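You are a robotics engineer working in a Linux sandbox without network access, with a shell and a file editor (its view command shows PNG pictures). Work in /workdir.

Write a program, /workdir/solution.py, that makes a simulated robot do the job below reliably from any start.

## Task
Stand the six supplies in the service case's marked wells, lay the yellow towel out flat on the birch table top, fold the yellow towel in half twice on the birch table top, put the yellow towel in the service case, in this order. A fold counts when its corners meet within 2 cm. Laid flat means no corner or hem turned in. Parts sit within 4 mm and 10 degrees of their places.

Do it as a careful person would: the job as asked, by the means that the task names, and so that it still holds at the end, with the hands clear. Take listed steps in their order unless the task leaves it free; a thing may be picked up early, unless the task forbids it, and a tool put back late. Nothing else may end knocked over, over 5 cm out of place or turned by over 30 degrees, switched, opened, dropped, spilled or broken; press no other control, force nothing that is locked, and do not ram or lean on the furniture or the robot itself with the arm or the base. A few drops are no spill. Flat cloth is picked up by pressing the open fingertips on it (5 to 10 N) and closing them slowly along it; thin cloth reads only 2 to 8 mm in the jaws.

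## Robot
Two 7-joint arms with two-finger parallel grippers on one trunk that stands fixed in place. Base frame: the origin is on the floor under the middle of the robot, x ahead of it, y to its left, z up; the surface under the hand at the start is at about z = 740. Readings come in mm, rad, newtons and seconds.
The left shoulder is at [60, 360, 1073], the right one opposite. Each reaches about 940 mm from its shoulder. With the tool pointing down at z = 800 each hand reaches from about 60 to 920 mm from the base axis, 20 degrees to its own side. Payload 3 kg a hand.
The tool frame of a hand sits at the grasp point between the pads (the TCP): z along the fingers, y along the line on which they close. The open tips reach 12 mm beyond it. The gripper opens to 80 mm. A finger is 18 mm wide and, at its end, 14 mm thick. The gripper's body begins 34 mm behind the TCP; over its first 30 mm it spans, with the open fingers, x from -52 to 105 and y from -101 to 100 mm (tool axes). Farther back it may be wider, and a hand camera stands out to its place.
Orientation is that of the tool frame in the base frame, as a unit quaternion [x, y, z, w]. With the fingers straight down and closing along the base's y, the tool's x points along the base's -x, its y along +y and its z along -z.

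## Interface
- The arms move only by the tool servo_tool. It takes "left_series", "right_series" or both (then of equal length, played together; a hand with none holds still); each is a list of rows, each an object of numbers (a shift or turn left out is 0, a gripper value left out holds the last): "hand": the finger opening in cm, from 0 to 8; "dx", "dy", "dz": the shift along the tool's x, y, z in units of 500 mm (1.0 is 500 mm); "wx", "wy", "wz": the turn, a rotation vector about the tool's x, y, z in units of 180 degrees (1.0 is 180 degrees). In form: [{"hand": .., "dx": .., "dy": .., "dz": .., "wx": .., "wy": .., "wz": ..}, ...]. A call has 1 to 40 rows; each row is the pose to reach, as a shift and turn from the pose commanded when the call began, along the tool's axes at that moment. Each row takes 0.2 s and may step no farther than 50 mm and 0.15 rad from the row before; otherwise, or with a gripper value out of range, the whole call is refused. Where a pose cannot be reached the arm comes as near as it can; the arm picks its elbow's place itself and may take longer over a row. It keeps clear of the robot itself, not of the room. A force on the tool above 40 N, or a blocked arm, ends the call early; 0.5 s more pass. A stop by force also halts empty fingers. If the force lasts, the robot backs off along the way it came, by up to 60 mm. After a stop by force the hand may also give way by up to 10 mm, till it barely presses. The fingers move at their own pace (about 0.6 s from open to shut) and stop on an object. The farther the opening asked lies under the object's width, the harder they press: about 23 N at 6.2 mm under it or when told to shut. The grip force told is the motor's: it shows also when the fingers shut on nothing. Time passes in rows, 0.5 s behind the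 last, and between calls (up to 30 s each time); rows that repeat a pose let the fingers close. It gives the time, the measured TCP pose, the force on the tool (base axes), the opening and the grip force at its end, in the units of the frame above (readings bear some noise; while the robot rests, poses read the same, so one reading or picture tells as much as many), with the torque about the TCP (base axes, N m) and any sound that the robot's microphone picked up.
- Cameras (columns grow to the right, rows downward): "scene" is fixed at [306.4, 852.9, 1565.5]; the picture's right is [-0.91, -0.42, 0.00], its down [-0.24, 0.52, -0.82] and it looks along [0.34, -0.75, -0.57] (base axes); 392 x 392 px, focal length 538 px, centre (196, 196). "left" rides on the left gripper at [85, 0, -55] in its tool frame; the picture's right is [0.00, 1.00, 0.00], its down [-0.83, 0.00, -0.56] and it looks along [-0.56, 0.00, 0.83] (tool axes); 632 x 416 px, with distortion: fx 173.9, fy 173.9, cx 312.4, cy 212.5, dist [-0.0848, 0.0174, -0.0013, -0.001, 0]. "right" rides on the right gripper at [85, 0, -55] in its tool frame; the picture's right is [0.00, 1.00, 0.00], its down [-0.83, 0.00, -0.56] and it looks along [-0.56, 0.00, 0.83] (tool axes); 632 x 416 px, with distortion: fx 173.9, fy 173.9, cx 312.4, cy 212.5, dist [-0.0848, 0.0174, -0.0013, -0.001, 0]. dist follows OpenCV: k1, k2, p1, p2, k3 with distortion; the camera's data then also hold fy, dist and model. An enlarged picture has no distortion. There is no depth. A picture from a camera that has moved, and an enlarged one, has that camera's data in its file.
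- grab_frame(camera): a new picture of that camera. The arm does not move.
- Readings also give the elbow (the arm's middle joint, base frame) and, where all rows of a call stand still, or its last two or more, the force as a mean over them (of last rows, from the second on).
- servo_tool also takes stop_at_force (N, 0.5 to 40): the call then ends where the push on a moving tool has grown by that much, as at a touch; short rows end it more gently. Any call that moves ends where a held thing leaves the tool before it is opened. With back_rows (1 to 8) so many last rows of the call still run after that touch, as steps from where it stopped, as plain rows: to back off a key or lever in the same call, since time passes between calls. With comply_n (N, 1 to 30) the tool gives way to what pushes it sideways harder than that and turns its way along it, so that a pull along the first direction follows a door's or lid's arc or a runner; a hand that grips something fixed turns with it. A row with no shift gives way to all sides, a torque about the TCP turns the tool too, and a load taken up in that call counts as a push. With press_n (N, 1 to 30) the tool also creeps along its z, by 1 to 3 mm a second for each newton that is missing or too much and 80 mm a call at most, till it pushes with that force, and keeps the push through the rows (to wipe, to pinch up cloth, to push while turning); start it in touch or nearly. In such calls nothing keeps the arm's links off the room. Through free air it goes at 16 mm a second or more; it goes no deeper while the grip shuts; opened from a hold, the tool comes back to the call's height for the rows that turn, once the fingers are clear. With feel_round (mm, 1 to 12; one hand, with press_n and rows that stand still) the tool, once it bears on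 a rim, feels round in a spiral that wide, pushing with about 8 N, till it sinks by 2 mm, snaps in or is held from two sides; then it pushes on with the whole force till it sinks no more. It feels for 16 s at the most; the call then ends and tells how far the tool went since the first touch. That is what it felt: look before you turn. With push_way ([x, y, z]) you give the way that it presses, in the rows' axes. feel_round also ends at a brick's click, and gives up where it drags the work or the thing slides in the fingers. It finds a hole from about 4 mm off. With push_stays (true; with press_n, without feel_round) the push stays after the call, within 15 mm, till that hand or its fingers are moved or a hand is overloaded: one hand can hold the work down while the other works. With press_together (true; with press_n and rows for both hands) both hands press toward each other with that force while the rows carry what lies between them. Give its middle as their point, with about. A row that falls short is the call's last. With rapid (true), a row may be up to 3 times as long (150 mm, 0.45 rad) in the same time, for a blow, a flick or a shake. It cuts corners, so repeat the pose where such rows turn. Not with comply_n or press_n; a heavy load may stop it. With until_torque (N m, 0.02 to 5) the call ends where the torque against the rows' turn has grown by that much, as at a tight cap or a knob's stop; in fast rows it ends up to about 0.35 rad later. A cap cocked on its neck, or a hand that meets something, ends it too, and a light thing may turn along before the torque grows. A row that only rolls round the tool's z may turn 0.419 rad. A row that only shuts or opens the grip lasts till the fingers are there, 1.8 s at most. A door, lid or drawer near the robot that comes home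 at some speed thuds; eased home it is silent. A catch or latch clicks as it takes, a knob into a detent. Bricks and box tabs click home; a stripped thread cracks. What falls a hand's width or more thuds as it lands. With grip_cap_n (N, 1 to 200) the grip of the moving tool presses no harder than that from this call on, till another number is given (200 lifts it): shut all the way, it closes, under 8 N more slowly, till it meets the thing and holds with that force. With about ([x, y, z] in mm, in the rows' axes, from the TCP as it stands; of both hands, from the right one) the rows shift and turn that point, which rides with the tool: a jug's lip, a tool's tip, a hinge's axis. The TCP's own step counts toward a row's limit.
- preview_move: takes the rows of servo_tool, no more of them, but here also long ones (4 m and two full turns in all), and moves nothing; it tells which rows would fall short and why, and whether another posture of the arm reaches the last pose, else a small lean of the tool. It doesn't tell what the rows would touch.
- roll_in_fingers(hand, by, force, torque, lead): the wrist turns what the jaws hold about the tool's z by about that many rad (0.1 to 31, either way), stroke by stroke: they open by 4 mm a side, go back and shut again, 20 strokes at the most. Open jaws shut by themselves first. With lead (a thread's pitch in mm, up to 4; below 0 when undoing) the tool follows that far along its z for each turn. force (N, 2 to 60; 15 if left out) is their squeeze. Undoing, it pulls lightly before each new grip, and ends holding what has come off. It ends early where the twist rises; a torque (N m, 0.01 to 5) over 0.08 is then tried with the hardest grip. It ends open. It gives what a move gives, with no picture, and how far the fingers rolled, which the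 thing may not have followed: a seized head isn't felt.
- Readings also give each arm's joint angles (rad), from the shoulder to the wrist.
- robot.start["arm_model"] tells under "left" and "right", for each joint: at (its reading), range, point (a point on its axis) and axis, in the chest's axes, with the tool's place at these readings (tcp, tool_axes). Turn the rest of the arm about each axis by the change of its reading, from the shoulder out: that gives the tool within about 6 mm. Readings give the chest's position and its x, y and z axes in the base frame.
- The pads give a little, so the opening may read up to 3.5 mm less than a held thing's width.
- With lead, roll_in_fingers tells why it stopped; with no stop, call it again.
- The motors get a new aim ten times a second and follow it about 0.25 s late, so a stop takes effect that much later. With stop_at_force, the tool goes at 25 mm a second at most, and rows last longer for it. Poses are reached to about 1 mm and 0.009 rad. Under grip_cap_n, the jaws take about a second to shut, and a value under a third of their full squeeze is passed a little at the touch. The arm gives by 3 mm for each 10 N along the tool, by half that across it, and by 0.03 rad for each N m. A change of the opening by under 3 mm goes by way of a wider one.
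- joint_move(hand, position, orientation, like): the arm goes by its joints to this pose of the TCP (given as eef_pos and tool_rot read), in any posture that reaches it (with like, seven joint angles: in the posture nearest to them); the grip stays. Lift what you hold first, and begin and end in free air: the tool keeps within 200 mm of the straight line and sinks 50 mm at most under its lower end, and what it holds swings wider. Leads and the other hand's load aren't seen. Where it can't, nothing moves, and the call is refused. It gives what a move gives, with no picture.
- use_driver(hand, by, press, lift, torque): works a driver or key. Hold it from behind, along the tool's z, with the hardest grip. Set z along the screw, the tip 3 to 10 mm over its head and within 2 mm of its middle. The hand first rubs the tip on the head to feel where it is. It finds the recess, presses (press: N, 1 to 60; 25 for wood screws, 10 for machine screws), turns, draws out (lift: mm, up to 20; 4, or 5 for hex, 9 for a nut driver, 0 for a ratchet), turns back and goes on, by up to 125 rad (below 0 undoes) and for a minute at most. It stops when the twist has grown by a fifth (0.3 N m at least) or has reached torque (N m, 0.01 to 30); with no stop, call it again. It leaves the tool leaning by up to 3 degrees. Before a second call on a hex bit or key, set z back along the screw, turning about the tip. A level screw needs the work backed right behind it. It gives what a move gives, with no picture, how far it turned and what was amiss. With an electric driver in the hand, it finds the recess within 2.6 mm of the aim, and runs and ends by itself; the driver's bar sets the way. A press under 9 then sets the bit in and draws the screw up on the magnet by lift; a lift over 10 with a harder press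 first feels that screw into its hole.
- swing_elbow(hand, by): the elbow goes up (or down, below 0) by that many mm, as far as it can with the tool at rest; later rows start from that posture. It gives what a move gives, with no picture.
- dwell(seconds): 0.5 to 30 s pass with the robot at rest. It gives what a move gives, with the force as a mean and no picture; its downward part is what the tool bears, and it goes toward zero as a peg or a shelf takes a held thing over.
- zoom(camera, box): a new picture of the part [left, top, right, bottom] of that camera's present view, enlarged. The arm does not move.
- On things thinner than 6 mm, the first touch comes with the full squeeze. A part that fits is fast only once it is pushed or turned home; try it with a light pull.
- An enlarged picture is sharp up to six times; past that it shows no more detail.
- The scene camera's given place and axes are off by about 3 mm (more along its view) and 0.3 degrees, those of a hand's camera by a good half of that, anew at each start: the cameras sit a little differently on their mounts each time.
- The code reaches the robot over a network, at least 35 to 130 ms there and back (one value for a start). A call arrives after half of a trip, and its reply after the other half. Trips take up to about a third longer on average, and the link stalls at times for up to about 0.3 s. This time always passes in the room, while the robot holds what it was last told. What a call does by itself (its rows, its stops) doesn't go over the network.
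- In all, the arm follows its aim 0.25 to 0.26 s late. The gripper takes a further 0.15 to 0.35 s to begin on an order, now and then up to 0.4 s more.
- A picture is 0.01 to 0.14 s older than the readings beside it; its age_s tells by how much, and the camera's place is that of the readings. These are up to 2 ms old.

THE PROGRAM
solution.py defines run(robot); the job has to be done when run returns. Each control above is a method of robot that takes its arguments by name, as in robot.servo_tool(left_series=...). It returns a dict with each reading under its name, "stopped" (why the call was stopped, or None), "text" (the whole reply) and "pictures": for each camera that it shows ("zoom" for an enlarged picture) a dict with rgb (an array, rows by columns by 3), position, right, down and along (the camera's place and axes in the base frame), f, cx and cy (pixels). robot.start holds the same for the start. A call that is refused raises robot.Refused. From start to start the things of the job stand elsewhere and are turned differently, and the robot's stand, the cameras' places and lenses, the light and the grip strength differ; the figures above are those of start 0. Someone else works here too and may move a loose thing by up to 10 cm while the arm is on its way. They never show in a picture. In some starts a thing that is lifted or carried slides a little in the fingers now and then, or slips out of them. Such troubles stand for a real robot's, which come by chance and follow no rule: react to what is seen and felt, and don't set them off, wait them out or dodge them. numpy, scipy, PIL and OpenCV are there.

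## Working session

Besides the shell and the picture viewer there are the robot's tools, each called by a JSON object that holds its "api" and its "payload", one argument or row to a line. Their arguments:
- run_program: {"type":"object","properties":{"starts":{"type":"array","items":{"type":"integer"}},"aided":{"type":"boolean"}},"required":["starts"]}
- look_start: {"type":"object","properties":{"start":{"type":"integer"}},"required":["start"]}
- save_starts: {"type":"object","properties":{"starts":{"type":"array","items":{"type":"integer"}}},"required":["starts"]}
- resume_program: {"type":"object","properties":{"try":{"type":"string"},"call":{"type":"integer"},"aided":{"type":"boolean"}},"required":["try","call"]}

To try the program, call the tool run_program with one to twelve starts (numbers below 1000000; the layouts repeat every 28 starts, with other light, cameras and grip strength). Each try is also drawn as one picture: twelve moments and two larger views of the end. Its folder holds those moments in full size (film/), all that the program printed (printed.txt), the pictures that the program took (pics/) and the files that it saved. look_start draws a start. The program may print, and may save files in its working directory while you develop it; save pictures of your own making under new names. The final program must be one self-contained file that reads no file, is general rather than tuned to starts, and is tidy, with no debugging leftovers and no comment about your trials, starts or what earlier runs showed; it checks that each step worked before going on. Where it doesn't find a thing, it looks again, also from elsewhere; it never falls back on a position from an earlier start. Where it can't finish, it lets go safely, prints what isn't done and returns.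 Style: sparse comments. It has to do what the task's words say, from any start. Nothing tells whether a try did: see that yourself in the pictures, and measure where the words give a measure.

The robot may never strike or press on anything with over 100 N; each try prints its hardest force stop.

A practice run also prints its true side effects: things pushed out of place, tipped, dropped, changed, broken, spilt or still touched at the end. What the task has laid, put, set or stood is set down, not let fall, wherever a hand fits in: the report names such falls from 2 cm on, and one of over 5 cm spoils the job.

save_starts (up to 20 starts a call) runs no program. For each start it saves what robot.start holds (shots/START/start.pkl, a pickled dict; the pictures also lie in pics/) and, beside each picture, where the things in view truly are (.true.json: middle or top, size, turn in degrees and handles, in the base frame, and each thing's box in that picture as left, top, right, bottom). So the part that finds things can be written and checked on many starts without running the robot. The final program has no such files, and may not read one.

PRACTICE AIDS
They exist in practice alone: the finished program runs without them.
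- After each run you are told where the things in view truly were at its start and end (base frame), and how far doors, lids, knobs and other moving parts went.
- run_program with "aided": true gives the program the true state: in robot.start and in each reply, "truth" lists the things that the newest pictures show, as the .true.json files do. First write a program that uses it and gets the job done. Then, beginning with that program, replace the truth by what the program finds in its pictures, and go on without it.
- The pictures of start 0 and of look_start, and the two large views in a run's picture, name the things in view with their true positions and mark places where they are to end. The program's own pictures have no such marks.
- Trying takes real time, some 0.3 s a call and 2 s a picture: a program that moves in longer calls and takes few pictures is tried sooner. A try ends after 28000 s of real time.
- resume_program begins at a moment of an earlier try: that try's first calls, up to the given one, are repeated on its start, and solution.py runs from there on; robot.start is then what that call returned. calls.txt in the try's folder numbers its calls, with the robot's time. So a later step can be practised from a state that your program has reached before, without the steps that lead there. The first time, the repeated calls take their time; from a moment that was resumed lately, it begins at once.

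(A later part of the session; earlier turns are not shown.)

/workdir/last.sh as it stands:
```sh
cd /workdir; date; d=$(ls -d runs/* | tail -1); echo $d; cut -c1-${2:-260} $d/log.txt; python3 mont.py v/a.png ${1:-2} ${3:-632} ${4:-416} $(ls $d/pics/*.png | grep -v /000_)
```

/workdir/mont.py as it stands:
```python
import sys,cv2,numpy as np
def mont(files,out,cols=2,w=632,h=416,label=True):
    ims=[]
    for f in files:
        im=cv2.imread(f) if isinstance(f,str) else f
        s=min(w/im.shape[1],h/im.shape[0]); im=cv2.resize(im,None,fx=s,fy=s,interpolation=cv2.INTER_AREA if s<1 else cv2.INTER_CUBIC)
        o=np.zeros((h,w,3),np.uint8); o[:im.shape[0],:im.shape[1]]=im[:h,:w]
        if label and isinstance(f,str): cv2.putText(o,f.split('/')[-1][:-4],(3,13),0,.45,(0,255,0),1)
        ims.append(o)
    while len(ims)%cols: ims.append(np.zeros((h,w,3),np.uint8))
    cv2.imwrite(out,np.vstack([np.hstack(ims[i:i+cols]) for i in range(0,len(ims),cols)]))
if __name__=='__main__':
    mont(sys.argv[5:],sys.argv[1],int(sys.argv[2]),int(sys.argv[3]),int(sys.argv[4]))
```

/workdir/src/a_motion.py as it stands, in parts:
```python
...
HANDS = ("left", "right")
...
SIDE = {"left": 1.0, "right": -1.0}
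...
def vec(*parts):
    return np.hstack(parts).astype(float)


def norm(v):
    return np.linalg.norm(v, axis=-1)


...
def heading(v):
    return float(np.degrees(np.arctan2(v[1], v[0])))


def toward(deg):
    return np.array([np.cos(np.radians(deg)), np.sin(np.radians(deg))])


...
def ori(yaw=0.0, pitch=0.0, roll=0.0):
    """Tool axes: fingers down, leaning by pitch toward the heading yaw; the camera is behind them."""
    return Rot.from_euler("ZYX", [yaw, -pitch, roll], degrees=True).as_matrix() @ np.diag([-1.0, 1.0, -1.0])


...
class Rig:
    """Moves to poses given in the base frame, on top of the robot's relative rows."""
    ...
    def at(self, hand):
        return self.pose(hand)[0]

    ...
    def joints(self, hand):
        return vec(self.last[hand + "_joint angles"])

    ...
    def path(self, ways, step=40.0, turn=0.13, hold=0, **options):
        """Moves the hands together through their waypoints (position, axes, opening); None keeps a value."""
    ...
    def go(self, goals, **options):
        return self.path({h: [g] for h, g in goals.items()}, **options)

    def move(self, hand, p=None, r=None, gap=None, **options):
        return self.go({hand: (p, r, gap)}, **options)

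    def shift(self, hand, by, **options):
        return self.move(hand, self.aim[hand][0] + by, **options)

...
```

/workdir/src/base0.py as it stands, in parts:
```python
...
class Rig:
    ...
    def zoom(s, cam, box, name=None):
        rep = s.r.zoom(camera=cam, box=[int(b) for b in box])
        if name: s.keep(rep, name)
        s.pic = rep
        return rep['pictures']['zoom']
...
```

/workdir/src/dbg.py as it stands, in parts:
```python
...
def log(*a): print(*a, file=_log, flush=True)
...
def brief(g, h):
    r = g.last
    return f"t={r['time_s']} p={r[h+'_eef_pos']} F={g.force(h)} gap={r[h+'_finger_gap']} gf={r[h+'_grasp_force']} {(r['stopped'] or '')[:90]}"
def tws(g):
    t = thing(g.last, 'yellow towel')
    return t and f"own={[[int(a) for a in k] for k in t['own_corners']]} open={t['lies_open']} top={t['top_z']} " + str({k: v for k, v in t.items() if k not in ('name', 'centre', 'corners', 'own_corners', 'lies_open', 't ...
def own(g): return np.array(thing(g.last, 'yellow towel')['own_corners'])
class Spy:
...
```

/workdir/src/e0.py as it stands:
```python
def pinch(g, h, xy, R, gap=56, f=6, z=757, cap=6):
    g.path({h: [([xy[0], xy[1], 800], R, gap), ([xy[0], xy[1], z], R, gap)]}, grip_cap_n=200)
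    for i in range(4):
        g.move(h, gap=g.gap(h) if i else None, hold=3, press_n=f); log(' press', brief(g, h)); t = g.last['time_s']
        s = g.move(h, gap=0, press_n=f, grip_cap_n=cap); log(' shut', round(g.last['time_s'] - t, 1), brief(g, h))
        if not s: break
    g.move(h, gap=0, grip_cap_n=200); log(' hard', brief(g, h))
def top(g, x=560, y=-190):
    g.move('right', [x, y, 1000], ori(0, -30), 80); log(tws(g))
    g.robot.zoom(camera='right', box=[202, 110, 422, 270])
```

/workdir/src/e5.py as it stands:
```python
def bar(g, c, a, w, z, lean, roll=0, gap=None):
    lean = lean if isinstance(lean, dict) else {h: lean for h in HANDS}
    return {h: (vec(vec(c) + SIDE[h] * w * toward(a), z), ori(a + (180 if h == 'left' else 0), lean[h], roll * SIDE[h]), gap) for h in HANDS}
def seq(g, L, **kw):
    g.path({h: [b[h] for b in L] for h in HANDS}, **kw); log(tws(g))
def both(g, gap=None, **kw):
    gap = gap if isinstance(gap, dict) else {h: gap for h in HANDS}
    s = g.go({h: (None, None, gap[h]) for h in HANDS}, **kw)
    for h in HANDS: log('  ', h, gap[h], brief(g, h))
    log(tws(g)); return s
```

```bash
cd /workdir && bash last.sh 4 200 450 300
```

```text
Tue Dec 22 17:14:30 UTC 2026
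runs/026_start2
own=[[466, 164, 742], [461, -148, 758], [464, -156, 741], [462, 158, 741]] open=0.51 top=758.0 
   left None t=253.4 p=[448.5, 1.4, 755.6] F=[1.1  1.59 6.96] gap=50.3 gf=0.1 
   right None t=253.4 p=[315.9, 4.2, 754.4] F=[-0.81 -0.64  6.18] gap=50.2 gf=0.0 
own=[[466, 164, 742], [461, -148, 758], [464, -156, 741], [462, 158, 741]] open=0.51 top=758.0 
   left 38 t=259.5 p=[447.6, 0.9, 755.5] F=[0.3 1.  9.1] gap=36.3 gf=1.9 
   right 30 t=259.5 p=[316.3, 4.2, 754.2] F=[ 0.3 -0.8  6.2] gap=30.3 gf=0.1 
own=[[466, 156, 742], [459, -142, 757], [462, -151, 741], [462, 151, 741]] open=0.49 top=757.0 
   left None t=265.7 p=[447.8, 0.6, 755.5] F=[0.  1.4 8.1] gap=36.4 gf=0.3 
   right 0 t=265.7 p=[316.5, 3.9, 754.0] F=[-1.4 -2.5  9.5] gap=4.5 gf=10.4 
own=[[459, 156, 742], [451, -141, 758], [454, -151, 741], [457, 151, 741]] open=0.47 top=758.0 
t=267.7 p=[316.7, 3.7, 777.3] F=[ 0.6 -0.3 -0.5] gap=4.2 gf=10.2  own=[[459, 156, 742], [451, -141, 758], [454, -151, 741], [456, 150, 741]] open=0.47 top=780.0 
t=269.6 p=[324.8, 4.8, 802.1] F=[ 0.1 -1.2 -1.4] gap=4.2 gf=10.0  own=[[454, 155, 742], [447, -142, 757], [449, -151, 741], [451, 149, 741]] open=0.45 top=806.0 
t=271.7 p=[447.8, 1.1, 755.6] F=[-0.8  1.7  8. ] gap=2.3 gf=34.8  own=[[466, 140, 741], [453, -131, 757], [450, -147, 741], [453, 146, 741]] open=0.44 top=806.0 
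own=[[468, 124, 741], [452, -119, 756], [449, -136, 741], [447, 138, 741]] open=0.41 top=812.0 
own=[[463, 15, 769], [454, -25, 776], [403, -35, 741], [376, 46, 741]] open=0.12 top=926.0 
t=276.6 p=[450.2, 3.1, 924.0] F=[-1.65 -0.16  0.01] gap=2.3 gf=34.7 
t=276.6 p=[314.8, 2.4, 925.2] F=[ 2.1  -0.21  0.2 ] gap=4.5 gf=10.0 
own=[[401, 76, 769], [435, 76, 781], [405, -34, 741], [341, -6, 741]] open=0.13 top=927.0 
own=[[200, 79, 770], [232, 77, 780], [245, -26, 741], [172, -28, 719]] open=0.12 top=927.0 
own=[[205, 75, 675], [232, 75, 685], [205, -30, 618], [182, -32, 624]] open=0.11 top=832.0 
own=[[212, 80, 699], [228, 81, 707], [205, -28, 639], [180, -27, 655]] open=0.23 top=787.0 
own=[[285, 79, 741], [300, 85, 741], [228, -31, 746], [231, -30, 749]] open=0.29 top=776.0 
own=[[285, 80, 741], [301, 85, 741], [227, -31, 746], [231, -29, 749]] open=0.31 top=774.0 
own=[[285, 80, 741], [301, 85, 741], [227, -31, 746], [231, -29, 749]] open=0.31 top=774.0 
own=[[285, 80, 741], [301, 85, 741], [227, -31, 746], [231, -29, 749]] open=0.31 top=774.0 
```

View /workdir/v/a.png

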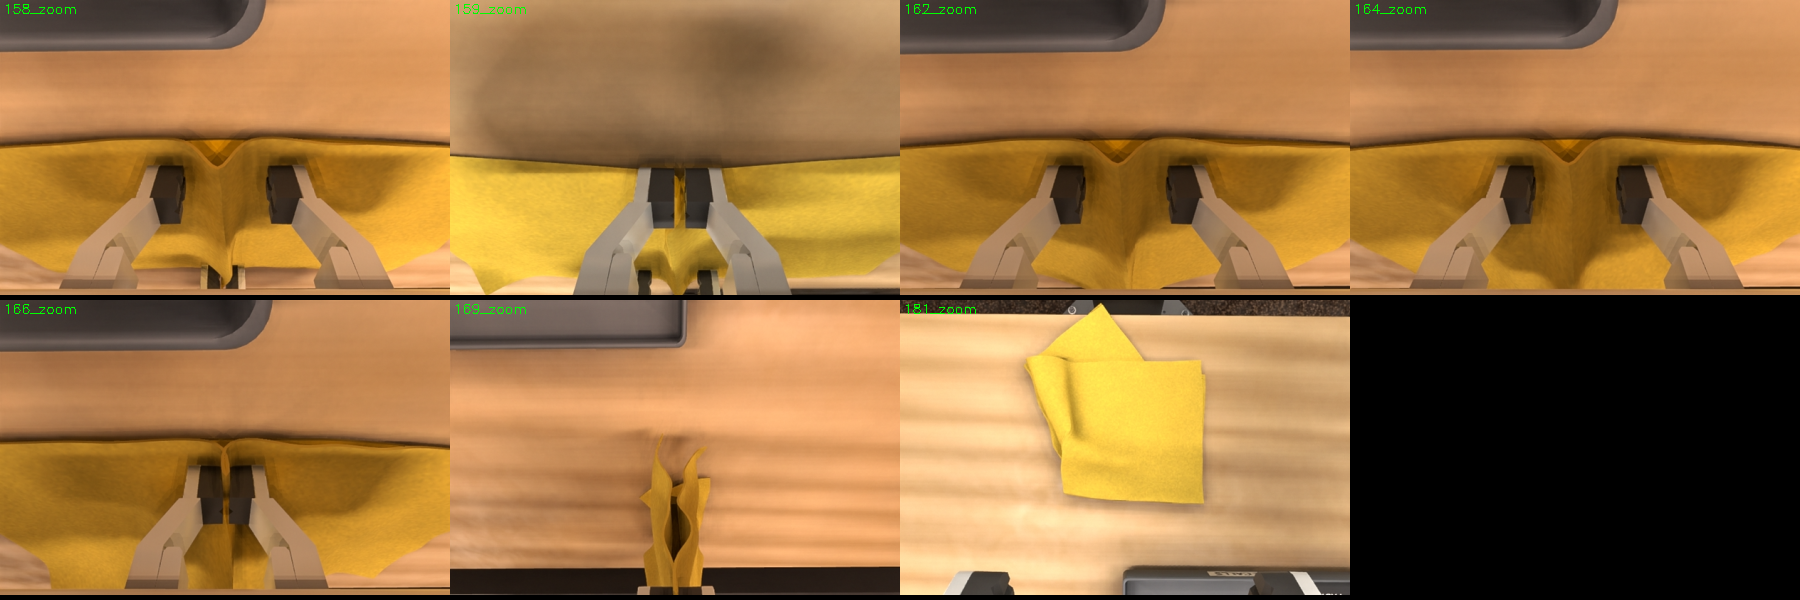

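```bash
cd /workdir
cat > src/e8.py <<'EOF'
def run(robot):
    robot = Spy(robot)
    g = Rig(robot)
    K = own(g)[:, :2]
    g.move('right', [400, -300, 900], ori(45), 80)
    for h, c, yaw, d, f in (('left', (K[0] + K[3]) / 2, -135, 28, 2), ('right', (K[1] + K[2]) / 2, 135, 34, 2)):
        p = c + d * toward(yaw)
        g.path({h: [(vec(p, 850), ori(yaw), 80), (vec(p, 756), None, 80)]})
        g.move(h, hold=4, press_n=f); log(brief(g, h))
        robot.zoom(camera=h, box=[162, 140, 462, 340])
        for gap in (50, 25, 0):
            g.move(h, gap=gap); log(brief(g, h), tws(g))
            robot.zoom(camera=h, box=[162, 140, 462, 340])
        g.shift(h, vec(20 * toward(yaw), 80), step=15, hold=2); log(brief(g, h), tws(g))
EOF
cat src/a_motion.py src/dbg.py src/e0.py src/e5.py src/e8.py > solution.py
```

```text
(no output)
```

{"api": "resume_program", "payload": {
  "try": "019_start2",
  "call": 114,
  "aided": true
}}

```text
start 2: the program ran to its end; ended at 274 s after 21 calls; force stops 0; side effects: call towel is still touched; picture: runs/027_start2/film.png
truly, at the start (base frame, mm): air duster can middle [805.0, 205.0, 789.0], turned -64.0 degrees; screen cleaner bottle middle [754.0, 69.0, 781.0], turned 169.0 degrees; foam swab tube middle [799.0, 270.0, 782.0], turned -26.0 degrees; thermal paste jar middle [711.0, -44.0, 763.0], turned -108.0 degrees; fan oil bottle middle [814.0, 135.0, 773.0], turned -86.0 degrees; solder coil tube middle [792.0, 16.0, 776.0], turned -65.0 degrees; yellow towel middle [572.0, -133.0, 759.0], its own corners [[688.0, -130.0, 744.0], [641.0, -169.0, 741.0], [538.0, -218.0, 741.0], [514.0, -4.0, 741.0]], 29% lying open; birch table top top [661.0, 65.0, 740.0], turned 90.0 degrees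; service case top [621.0, 97.0, 747.0], turned 90.0 degrees; tube shield middle [739.0, 355.0, 771.0], turned -90.0 degrees; service case middle [621.0, 140.0, 756.0], turned -90.0 degrees; fuse cap middle [683.0, 355.0, 753.0], turned -90.0 degrees; amplifier knob middle [627.0, 355.0, 749.0], turned -110.0 degrees; amplifier knob middle [571.0, 355.0, 749.0], turned -65.0 degrees; tube shield middle [795.0, 355.0, 771.0], turned -90.0 degrees; amplifier knob middle [627.0, 415.0, 749.0], turned -30.0 degrees
truly, at the end (base frame, mm): air duster can middle [805.0, 205.0, 789.0], turned -64.0 degrees; screen cleaner bottle middle [754.0, 69.0, 781.0], turned 169.0 degrees; foam swab tube middle [799.0, 270.0, 782.0], turned -26.0 degrees; thermal paste jar middle [711.0, -44.0, 763.0], turned -108.0 degrees; fan oil bottle middle [814.0, 135.0, 773.0], turned -86.0 degrees; solder coil tube middle [792.0, 16.0, 776.0], turned -65.0 degrees; yellow towel middle [392.0, 20.0, 774.0], its own corners [[438.0, 153.0, 836.0], [434.0, -118.0, 796.0], [474.0, -123.0, 741.0], [445.0, 141.0, 824.0]], 39% lying open; birch table top top [661.0, 65.0, 740.0], turned 90.0 degrees; service case top [621.0, 97.0, 747.0], turned 90.0 degrees; service case middle [621.0, 140.0, 756.0], turned -90.0 degrees; amplifier knob middle [571.0, 355.0, 749.0], turned -65.0 degrees; amplifier knob middle [627.0, 355.0, 749.0], turned -110.0 degrees; amplifier knob middle [571.0, 415.0, 749.0], turned -130.0 degrees; fuse cap middle [683.0, 355.0, 753.0], turned -90.0 degrees; amplifier knob middle [627.0, 415.0, 749.0], turned -30.0 degrees; tube shield middle [739.0, 355.0, 771.0], turned -90.0 degrees
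```

```bash
cd /workdir && bash last.sh 4 220 450 300
```

```text
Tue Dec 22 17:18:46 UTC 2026
runs/027_start2
t=248.7 p=[445.4, 140.2, 754.2] F=[0.   0.14 1.  ] gap=80.0 gf=0.1 
t=250.5 p=[445.2, 140.5, 753.8] F=[-0.12  0.17  3.08] gap=50.2 gf=0.1  own=[[461, 165, 745], [469, -136, 758], [472, -145, 741], [458, 165, 741]] open=0.5 top=758.0 
t=252.6 p=[444.7, 140.5, 753.9] F=[ 0.16 -0.18  2.59] gap=24.8 gf=0.0  own=[[460, 165, 757], [474, -125, 758], [477, -134, 741], [457, 151, 754]] open=0.47 top=767.0 
t=254.7 p=[445.3, 139.8, 754.0] F=[-0.1  -0.17  2.62] gap=4.1 gf=39.8  own=[[452, 166, 757], [478, -114, 758], [483, -122, 741], [460, 154, 745]] open=0.45 top=766.0 
t=257.0 p=[430.7, 126.3, 833.3] F=[-0.27 -0.07  0.01] gap=4.1 gf=40.3  own=[[438, 153, 836], [479, -105, 757], [483, -117, 741], [445, 141, 824]] open=0.4 top=845.0 
t=262.6 p=[439.9, -126.1, 755.0] F=[-0.05  0.47  1.81] gap=79.9 gf=0.1 
t=263.9 p=[439.9, -126.0, 755.3] F=[0.47 0.5  1.15] gap=50.1 gf=0.1  own=[[438, 153, 836], [474, -119, 743], [473, -127, 741], [445, 141, 824]] open=0.39 top=845.0 
t=269.6 p=[440.1, -125.6, 755.1] F=[0.27 1.74 2.37] gap=25.4 gf=0.6  own=[[438, 153, 836], [466, -125, 743], [466, -132, 741], [445, 141, 824]] open=0.38 top=845.0 
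t=271.3 p=[440.2, -126.1, 755.3] F=[0.42 1.14 2.26] gap=1.3 gf=40.7  own=[[438, 153, 836], [463, -125, 742], [465, -132, 741], [445, 141, 824]] open=0.37 top=845.0 
t=273.6 p=[425.3, -112.9, 833.8] F=[ 0.    0.09 -0.17] gap=1.2 gf=39.4  own=[[438, 153, 836], [434, -118, 796], [474, -123, 741], [445, 141, 824]] open=0.39 top=845.0 
```

View /workdir/v/a.png

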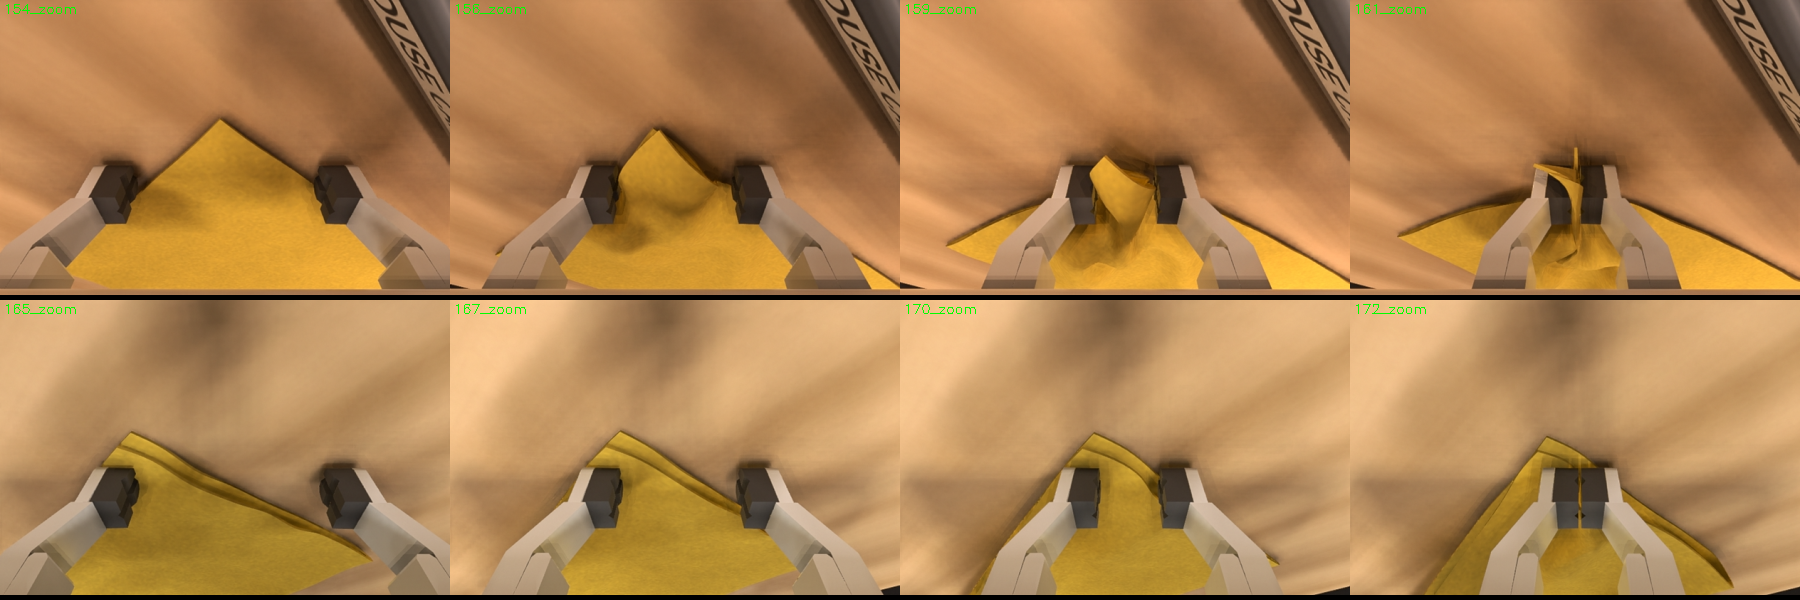

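```bash
cd /workdir
cat >> src/e5.py <<'EOF'
def bar2(c, w, z, lean, tilt=0, gap=None, a=90):
    T = Rot.from_rotvec(-np.radians(tilt) * vec(toward(a), 0)).as_matrix()
    return {h: (vec(vec(c) + SIDE[h] * w * toward(a), z), T @ ori(a + (180 if h == 'left' else 0), lean), gap) for h in HANDS}
EOF
cat > src/e9.py <<'EOF'
def run(robot):
    robot = Spy(robot)
    g = Rig(robot)
    w = norm(g.at('left') - g.at('right')) / 2
    x = 246 - 22 + 156
    seq(g, [bar2([400, 0], w, 935, 0), bar2([x, 110], w, 935, 0, a=0)], step=15, turn=0.08, hold=4)
    seq(g, [bar2([x, 110], w, 905, 0, a=0), bar2([x, 20], w, 865, 0, a=0)], step=10)
    seq(g, [bar2([x, -70], w, 760, 0, -18, a=0)], step=10)
    seq(g, [bar2([x, -70], w, 760, 0, -18, 30, a=0)], hold=1)
    seq(g, [bar2([x, -75], w, 810, 0, 0, 30, a=0), bar2([x, -75], w, 900, 0, 0, 30, a=0), bar2([x, 0], w, 900, 0, 0, 40)], step=20)
    robot.zoom(camera='scene', box=[0, 100, 292, 392])
    seq(g, [bar2([300, 0], 100, 850, 10, 30, 40)], step=20)
    for h in HANDS: log(g.joints(h), g.last[h + '_elbow'])
    seq(g, [bar2([210, 0], 62, 800, 10, 60, 40)], step=20)
    for h in HANDS: log(g.joints(h), g.last[h + '_elbow'])
    for h in HANDS: robot.zoom(camera=h, box=[62, 60, 562, 340])
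    robot.grab_frame(camera='scene')
EOF
cat src/a_motion.py src/dbg.py src/e0.py src/e5.py src/e9.py > solution.py; sed -n 105,112p runs/019_start2/calls.txt
```

```text
105 211.0 s servo_tool
106 216.4 s servo_tool
107 217.7 s servo_tool
108 224.9 s servo_tool
109 228.3 s servo_tool
110 231.7 s servo_tool
111 233.2 s servo_tool
112 236.8 s servo_tool
```

{"api": "resume_program", "payload": {
  "try": "019_start2",
  "call": 108,
  "aided": true
}}

```text
start 2: the program ran to its end; ended at 250 s after 11 calls; force stops 0; side effects: none; picture: runs/028_start2/film.png
truly, at the start (base frame, mm): air duster can middle [805.0, 205.0, 789.0], turned -64.0 degrees; screen cleaner bottle middle [754.0, 69.0, 781.0], turned 169.0 degrees; foam swab tube middle [799.0, 270.0, 782.0], turned -26.0 degrees; thermal paste jar middle [711.0, -44.0, 763.0], turned -108.0 degrees; fan oil bottle middle [814.0, 135.0, 773.0], turned -86.0 degrees; solder coil tube middle [792.0, 16.0, 776.0], turned -65.0 degrees; yellow towel middle [572.0, -133.0, 759.0], its own corners [[688.0, -130.0, 744.0], [641.0, -169.0, 741.0], [538.0, -218.0, 741.0], [514.0, -4.0, 741.0]], 29% lying open; birch table top top [661.0, 65.0, 740.0], turned 90.0 degrees; service case top [621.0, 97.0, 747.0], turned 90.0 degrees; tube shield middle [739.0, 355.0, 771.0], turned -90.0 degrees; service case middle [621.0, 140.0, 756.0], turned -90.0 degrees; fuse cap middle [683.0, 355.0, 753.0], turned -90.0 degrees; amplifier knob middle [627.0, 355.0, 749.0], turned -110.0 degrees; amplifier knob middle [571.0, 355.0, 749.0], turned -65.0 degrees; tube shield middle [795.0, 355.0, 771.0], turned -90.0 degrees; amplifier knob middle [627.0, 415.0, 749.0], turned -30.0 degrees
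truly, at the end (base frame, mm): air duster can middle [805.0, 205.0, 789.0], turned -64.0 degrees; screen cleaner bottle middle [754.0, 69.0, 781.0], turned 169.0 degrees; foam swab tube middle [799.0, 270.0, 782.0], turned -26.0 degrees; thermal paste jar middle [711.0, -44.0, 763.0], turned -108.0 degrees; fan oil bottle middle [814.0, 135.0, 773.0], turned -86.0 degrees; solder coil tube middle [792.0, 16.0, 776.0], turned -65.0 degrees; yellow towel middle [382.0, 1.0, 744.0], its own corners [[520.0, 68.0, 775.0], [228.0, 70.0, 738.0], [225.0, 74.0, 752.0], [518.0, 71.0, 775.0]], 49% lying open; birch table top top [661.0, 65.0, 740.0], turned 90.0 degrees; service case top [621.0, 97.0, 747.0], turned 90.0 degrees; service case middle [621.0, 140.0, 756.0], turned -90.0 degrees
```

```bash
cd /workdir && bash last.sh 2 260 700 460
```

```text
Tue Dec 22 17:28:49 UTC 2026
runs/028_start2
own=[[541, 113, 780], [234, 87, 788], [227, 115, 780], [538, 116, 783]] open=0.09 top=938.0 
own=[[519, 110, 765], [228, 81, 741], [226, 91, 747], [518, 114, 770]] open=0.28 top=867.0 
own=[[516, 62, 784], [228, 70, 738], [225, 73, 752], [513, 66, 784]] open=0.48 top=784.0 
own=[[520, 68, 775], [228, 70, 738], [225, 74, 752], [518, 71, 775]] open=0.49 top=775.0 
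own=[[520, 68, 775], [228, 70, 738], [225, 74, 752], [518, 71, 775]] open=0.49 top=775.0 
own=[[520, 68, 775], [228, 70, 738], [225, 74, 752], [518, 71, 775]] open=0.49 top=775.0 
[-1.616  0.04   2.356  2.805 -2.143  0.272  1.218] [121.4, 318.3, 1389.4]
[ 0.74  -0.037  0.     2.803 -2.15   0.244  1.234] [113.0, -310.7, 1393.0]
   [8] left hand out of reach, approached as far as the arm can: row 6 (row 6: the arm would meet the robot's body; short by 12.0 mm and 0.052 rad) | right hand out of reach, approached as far as the arm can: row 6 (row 6: the arm would meet the robot's body; 
own=[[520, 68, 775], [228, 70, 738], [225, 74, 752], [518, 71, 775]] open=0.49 top=775.0 
[-1.044 -0.251  2.503  2.84  -1.824  0.824  1.616] [28.6, 210.9, 1364.9]
[ 1.077  0.208  0.323  2.855 -1.894  1.025  1.562] [105.7, -222.3, 1365.2]
```

View /workdir/v/a.png

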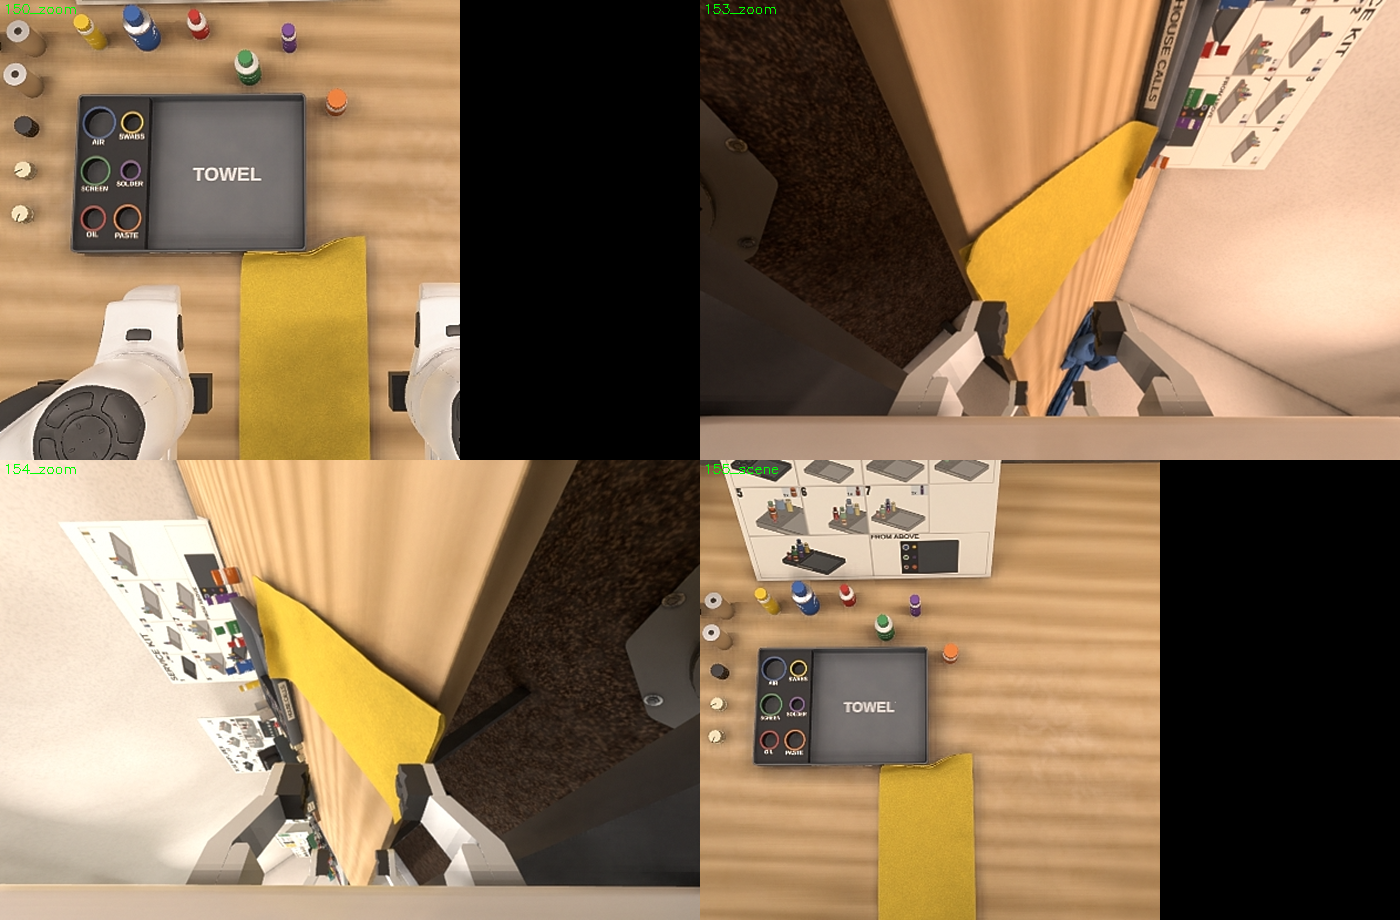

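```bash
cd /workdir && tail -12 runs/028_start2/calls.txt
cat > src/e9.py <<'EOF'
def shots(robot):
    for h in HANDS: robot.zoom(camera=h, box=[162, 140, 462, 340])
def run(robot):
    robot = Spy(robot)
    g = Rig(robot)
    y, w, L = -7, 62, 10
    seq(g, [bar2([300, y], 100, 850, L, 25, 66), bar2([240, y], w, 800, L, 40, 66), bar2([236, y], w, 752, L, 40, 66)], step=20)
    shots(robot)
    both(g, 0, hold=2)
    shots(robot)
    seq(g, [bar2([250, y], w, 800, L, 35), bar2([300, y], w, 1060, L, 0)], step=20)
    seq(g, [bar2([215, y], w, 1060, L, 0)], step=15, hold=3)
    seq(g, [bar2([215, y], w, 950, L, -10)], step=20)
    seq(g, [bar2([380, y], w, 860, L, -20)], step=15)
    for x in range(390, 520, 10):
        seq(g, [bar2([x, y], w, 860, L, -20)], step=10)
        if own(g)[[0, 3], 2].min() > 735: break
    for h in HANDS: robot.grab_frame(camera=h)
EOF
cat src/a_motion.py src/dbg.py src/e0.py src/e5.py src/e9.py > solution.py
```

```text
108 224.9 s servo_tool
109 233.4 s servo_tool
110 236.8 s servo_tool
111 240.2 s servo_tool
112 241.2 s servo_tool
113 246.1 s servo_tool
114 246.2 s zoom
115 248.2 s servo_tool
116 250.0 s servo_tool
117 250.1 s zoom
118 250.2 s zoom
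119 250.3 s grab_frame
```

{"api": "resume_program", "payload": {
  "try": "028_start2",
  "call": 113,
  "aided": true
}}

```text
start 2: the program ran to its end; ended at 265 s after 13 calls; force stops 0; side effects: none; picture: runs/029_start2/film.png
truly, at the start (base frame, mm): air duster can middle [805.0, 205.0, 789.0], turned -64.0 degrees; screen cleaner bottle middle [754.0, 69.0, 781.0], turned 169.0 degrees; foam swab tube middle [799.0, 270.0, 782.0], turned -26.0 degrees; thermal paste jar middle [711.0, -44.0, 763.0], turned -108.0 degrees; fan oil bottle middle [814.0, 135.0, 773.0], turned -86.0 degrees; solder coil tube middle [792.0, 16.0, 776.0], turned -65.0 degrees; yellow towel middle [572.0, -133.0, 759.0], its own corners [[688.0, -130.0, 744.0], [641.0, -169.0, 741.0], [538.0, -218.0, 741.0], [514.0, -4.0, 741.0]], 29% lying open; birch table top top [661.0, 65.0, 740.0], turned 90.0 degrees; service case top [621.0, 97.0, 747.0], turned 90.0 degrees; tube shield middle [739.0, 355.0, 771.0], turned -90.0 degrees; service case middle [621.0, 140.0, 756.0], turned -90.0 degrees; fuse cap middle [683.0, 355.0, 753.0], turned -90.0 degrees; amplifier knob middle [627.0, 355.0, 749.0], turned -110.0 degrees; amplifier knob middle [571.0, 355.0, 749.0], turned -65.0 degrees; tube shield middle [795.0, 355.0, 771.0], turned -90.0 degrees; amplifier knob middle [627.0, 415.0, 749.0], turned -30.0 degrees
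truly, at the end (base frame, mm): air duster can middle [805.0, 205.0, 789.0], turned -64.0 degrees; screen cleaner bottle middle [754.0, 69.0, 781.0], turned 169.0 degrees; foam swab tube middle [799.0, 270.0, 782.0], turned -26.0 degrees; thermal paste jar middle [711.0, -44.0, 763.0], turned -108.0 degrees; fan oil bottle middle [814.0, 135.0, 773.0], turned -86.0 degrees; solder coil tube middle [792.0, 16.0, 776.0], turned -65.0 degrees; yellow towel middle [382.0, 1.0, 744.0], its own corners [[520.0, 68.0, 775.0], [228.0, 70.0, 738.0], [225.0, 74.0, 752.0], [518.0, 71.0, 775.0]], 49% lying open; birch table top top [661.0, 65.0, 740.0], turned 90.0 degrees; service case top [621.0, 97.0, 747.0], turned 90.0 degrees; service case middle [621.0, 140.0, 756.0], turned -90.0 degrees; amplifier knob middle [571.0, 355.0, 749.0], turned -65.0 degrees; amplifier knob middle [627.0, 355.0, 749.0], turned -110.0 degrees; amplifier knob middle [571.0, 415.0, 749.0], turned -130.0 degrees; fuse cap middle [683.0, 355.0, 753.0], turned -90.0 degrees; amplifier knob middle [627.0, 415.0, 749.0], turned -30.0 degrees
```

```bash
cd /workdir && bash last.sh 3 260 560 370
```

```text
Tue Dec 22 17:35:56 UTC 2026
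runs/029_start2
   [1] left hand out of reach, approached as far as the arm can: row 13 (row 13: the arm would meet the robot's body; short by 11.0 mm and 0.0 rad) | right hand out of reach, approached as far as the arm can: row 13 (row 13: the arm would meet the robot's body
own=[[520, 68, 775], [228, 70, 738], [225, 74, 752], [518, 71, 775]] open=0.49 top=775.0 
   left 0 t=251.8 p=[237.2, 53.4, 778.4] F=[0.06 0.   0.05] gap=0.0 gf=31.1 
   right 0 t=251.8 p=[239.3, -68.7, 780.4] F=[-0.13 -0.09 -0.04] gap=0.1 gf=31.4 
own=[[520, 68, 775], [228, 70, 738], [225, 74, 752], [518, 71, 775]] open=0.49 top=775.0 
own=[[520, 68, 775], [228, 70, 738], [225, 74, 752], [518, 71, 775]] open=0.49 top=775.0 
own=[[520, 68, 775], [228, 70, 738], [225, 74, 752], [518, 71, 775]] open=0.49 top=775.0 
own=[[520, 68, 775], [228, 70, 738], [225, 74, 752], [518, 71, 775]] open=0.49 top=775.0 
own=[[520, 68, 775], [228, 70, 738], [225, 74, 752], [518, 71, 775]] open=0.49 top=775.0 
own=[[520, 68, 775], [228, 70, 738], [225, 74, 752], [518, 71, 775]] open=0.49 top=775.0 
```

View /workdir/v/a.png

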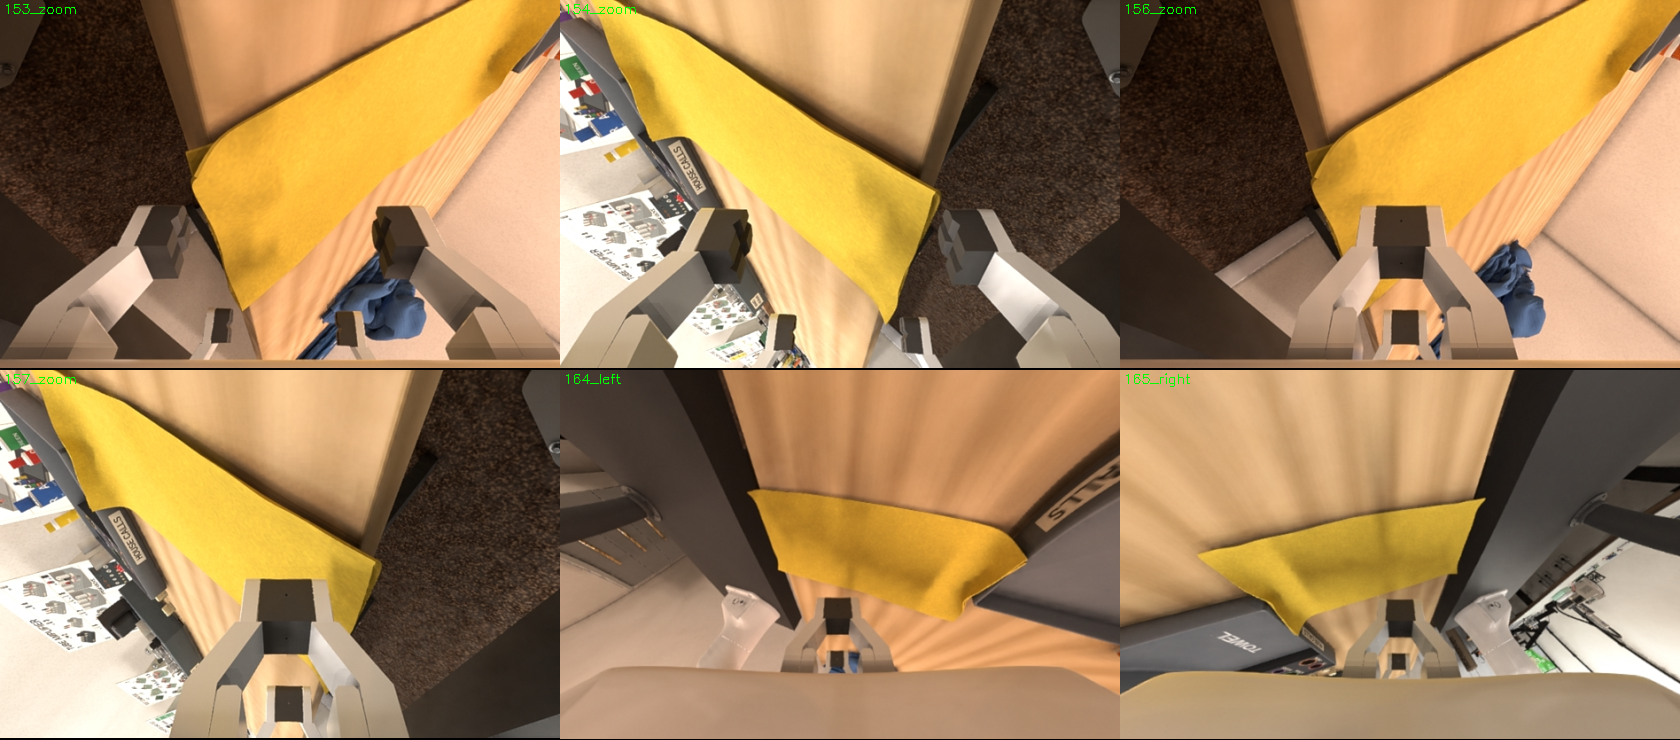

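```bash
cd /workdir
cat > src/e9.py <<'EOF'
def shots(robot):
    for h in HANDS: robot.zoom(camera=h, box=[202, 180, 422, 325])
def tipat(x, z, y, w, L, tilt, gap):
    t = np.radians(tilt); d = np.array([np.sin(t), -np.cos(t)]); n = np.array([np.cos(t), np.sin(t)])
    p = np.array([x, z]) - 13 * d + gap / 2 * n
    return bar2([p[0], y], w, p[1], L, tilt, gap)
def run(robot):
    robot = Spy(robot)
    g = Rig(robot)
    y, w, L = -7, 62, 9
    seq(g, [bar2([300, y], 100, 850, L, 15, 70), bar2([245, y], w, 800, L, 25, 70), tipat(222, 725, y, w, L, 25, 70)], step=20)
    shots(robot)
    seq(g, [tipat(232, 725, y, w, L, 25, 70), tipat(239, 733, y, w, L, 25, 70)], step=4)
    shots(robot)
    seq(g, [tipat(244, 742, y, w, L, 25, 70)], step=4)
    shots(robot)
    seq(g, [tipat(244, 742, y, w, L, 25, G) for G in (60, 50, 40, 30, 20, 10, 0)], hold=3)
    for h in HANDS: log(brief(g, h))
    shots(robot)
    seq(g, [bar2([250, y], w, 800, L, 25)], step=20)
EOF
cat src/a_motion.py src/dbg.py src/e0.py src/e5.py src/e9.py > solution.py
```

```text
(no output)
```

{"api": "resume_program", "payload": {
  "try": "028_start2",
  "call": 113,
  "aided": true
}}

```text
start 2: the program ran to its end; ended at 256 s after 13 calls; force stops 1, the hardest at 47 N; side effects: none; picture: runs/030_start2/film.png
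truly, at the start (base frame, mm): air duster can middle [805.0, 205.0, 789.0], turned -64.0 degrees; screen cleaner bottle middle [754.0, 69.0, 781.0], turned 169.0 degrees; foam swab tube middle [799.0, 270.0, 782.0], turned -26.0 degrees; thermal paste jar middle [711.0, -44.0, 763.0], turned -108.0 degrees; fan oil bottle middle [814.0, 135.0, 773.0], turned -86.0 degrees; solder coil tube middle [792.0, 16.0, 776.0], turned -65.0 degrees; yellow towel middle [572.0, -133.0, 759.0], its own corners [[688.0, -130.0, 744.0], [641.0, -169.0, 741.0], [538.0, -218.0, 741.0], [514.0, -4.0, 741.0]], 29% lying open; birch table top top [661.0, 65.0, 740.0], turned 90.0 degrees; service case top [621.0, 97.0, 747.0], turned 90.0 degrees; tube shield middle [739.0, 355.0, 771.0], turned -90.0 degrees; service case middle [621.0, 140.0, 756.0], turned -90.0 degrees; fuse cap middle [683.0, 355.0, 753.0], turned -90.0 degrees; amplifier knob middle [627.0, 355.0, 749.0], turned -110.0 degrees; amplifier knob middle [571.0, 355.0, 749.0], turned -65.0 degrees; tube shield middle [795.0, 355.0, 771.0], turned -90.0 degrees; amplifier knob middle [627.0, 415.0, 749.0], turned -30.0 degrees
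truly, at the end (base frame, mm): air duster can middle [805.0, 205.0, 789.0], turned -64.0 degrees; screen cleaner bottle middle [754.0, 69.0, 781.0], turned 169.0 degrees; foam swab tube middle [799.0, 270.0, 782.0], turned -26.0 degrees; thermal paste jar middle [711.0, -44.0, 763.0], turned -108.0 degrees; fan oil bottle middle [814.0, 135.0, 773.0], turned -86.0 degrees; solder coil tube middle [792.0, 16.0, 776.0], turned -65.0 degrees; yellow towel middle [382.0, 1.0, 743.0], its own corners [[520.0, 68.0, 775.0], [228.0, 70.0, 739.0], [226.0, 74.0, 752.0], [518.0, 71.0, 775.0]], 49% lying open; birch table top top [661.0, 65.0, 740.0], turned 90.0 degrees; service case top [621.0, 97.0, 747.0], turned 90.0 degrees; service case middle [621.0, 140.0, 756.0], turned -90.0 degrees; amplifier knob middle [571.0, 355.0, 749.0], turned -65.0 degrees
```

```bash
cd /workdir && bash last.sh 4 260 470 310
```

```text
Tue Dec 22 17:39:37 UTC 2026
runs/030_start2
   [1] left hand out of reach, approached as far as the arm can: row 14 (row 14: the arm would meet the robot's body; short by 3.0 mm and 0.0 rad) | right hand out of reach, approached as far as the arm can: row 14 (row 14: the arm would meet the robot's body;
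own=[[520, 68, 775], [228, 70, 738], [225, 74, 752], [518, 71, 775]] open=0.49 top=775.0 
   [4] right hand out of reach, approached as far as the arm can: row 2 (row 2: the arm would meet the robot's body; short by 6.0 mm and 0.0 rad)
own=[[520, 68, 775], [228, 70, 738], [225, 74, 752], [518, 71, 775]] open=0.49 top=775.0 
own=[[520, 68, 775], [233, 70, 748], [236, 70, 771], [518, 71, 775]] open=0.48 top=775.0 
   [10] stopped in row 3 (left hand): the force on the tool passed its limit at 47 N (the readings are from after the stop); the commanded pose is now the measured one
own=[[520, 68, 775], [231, 70, 748], [234, 71, 768], [518, 71, 775]] open=0.49 top=775.0 
t=254.4 p=[252.2, 55.3, 760.3] F=[-0.2  0.  -1.3] gap=50.6 gf=4.8 stopped in row 3 (left hand): the force on the tool passed its limit at 47 N (the readings
t=254.4 p=[250.3, -70.2, 758.3] F=[-18.4   4.2  -6.9] gap=42.0 gf=9.7 stopped in row 3 (left hand): the force on the tool passed its limit at 47 N (the readings
own=[[520, 68, 775], [228, 70, 739], [226, 74, 752], [518, 71, 775]] open=0.49 top=775.0 
```

View /workdir/v/a.png

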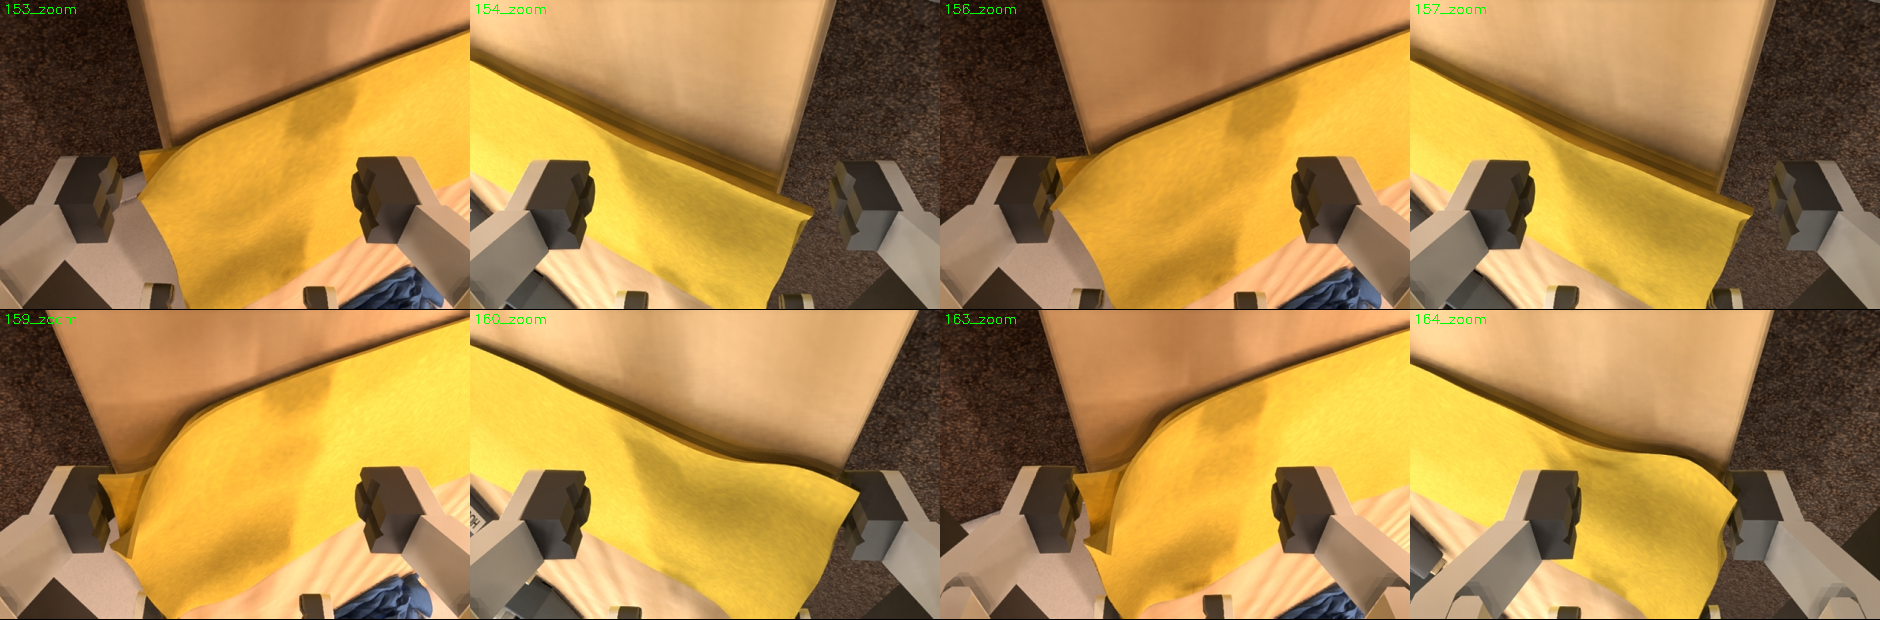

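```bash
cd /workdir
cat > src/e7.py <<'EOF'
def run(robot):
    robot = Spy(robot)
    g = Rig(robot)
    K = own(g)[:, :2]
    A, B = (K[0] + K[3]) / 2, (K[1] + K[2]) / 2; a = heading(A - B) - 90; m = (A + B) / 2 - [0, 1]
    c = m - 80 * toward(a); w = 68
    L = {'left': 0, 'right': 12}
    b = bar(g, c, a, w, 830, L, 0, 80)
    g.go({'right': b['right']}); g.go({'left': b['left']})
    seq(g, [bar(g, c, a, w, 759, L, 0, 80)])
    both(g, hold=5, press_n=8)
    for G in (dict(left=62, right=62), dict(left=None, right=40), dict(left=44, right=20), 0):
        both(g, G, press_n=8)
        for h in HANDS: robot.zoom(camera=h, box=[202, 180, 422, 325])
    seq(g, [bar(g, c, a, w, 800, 7)], step=15, hold=3)
    seq(g, [bar(g, c, a, w, 925, 7)], step=15, hold=3)
    for h in HANDS: log(brief(g, h))
EOF
cat src/a_motion.py src/dbg.py src/e0.py src/e5.py src/e7.py > solution.py
```

```text
(no output)
```

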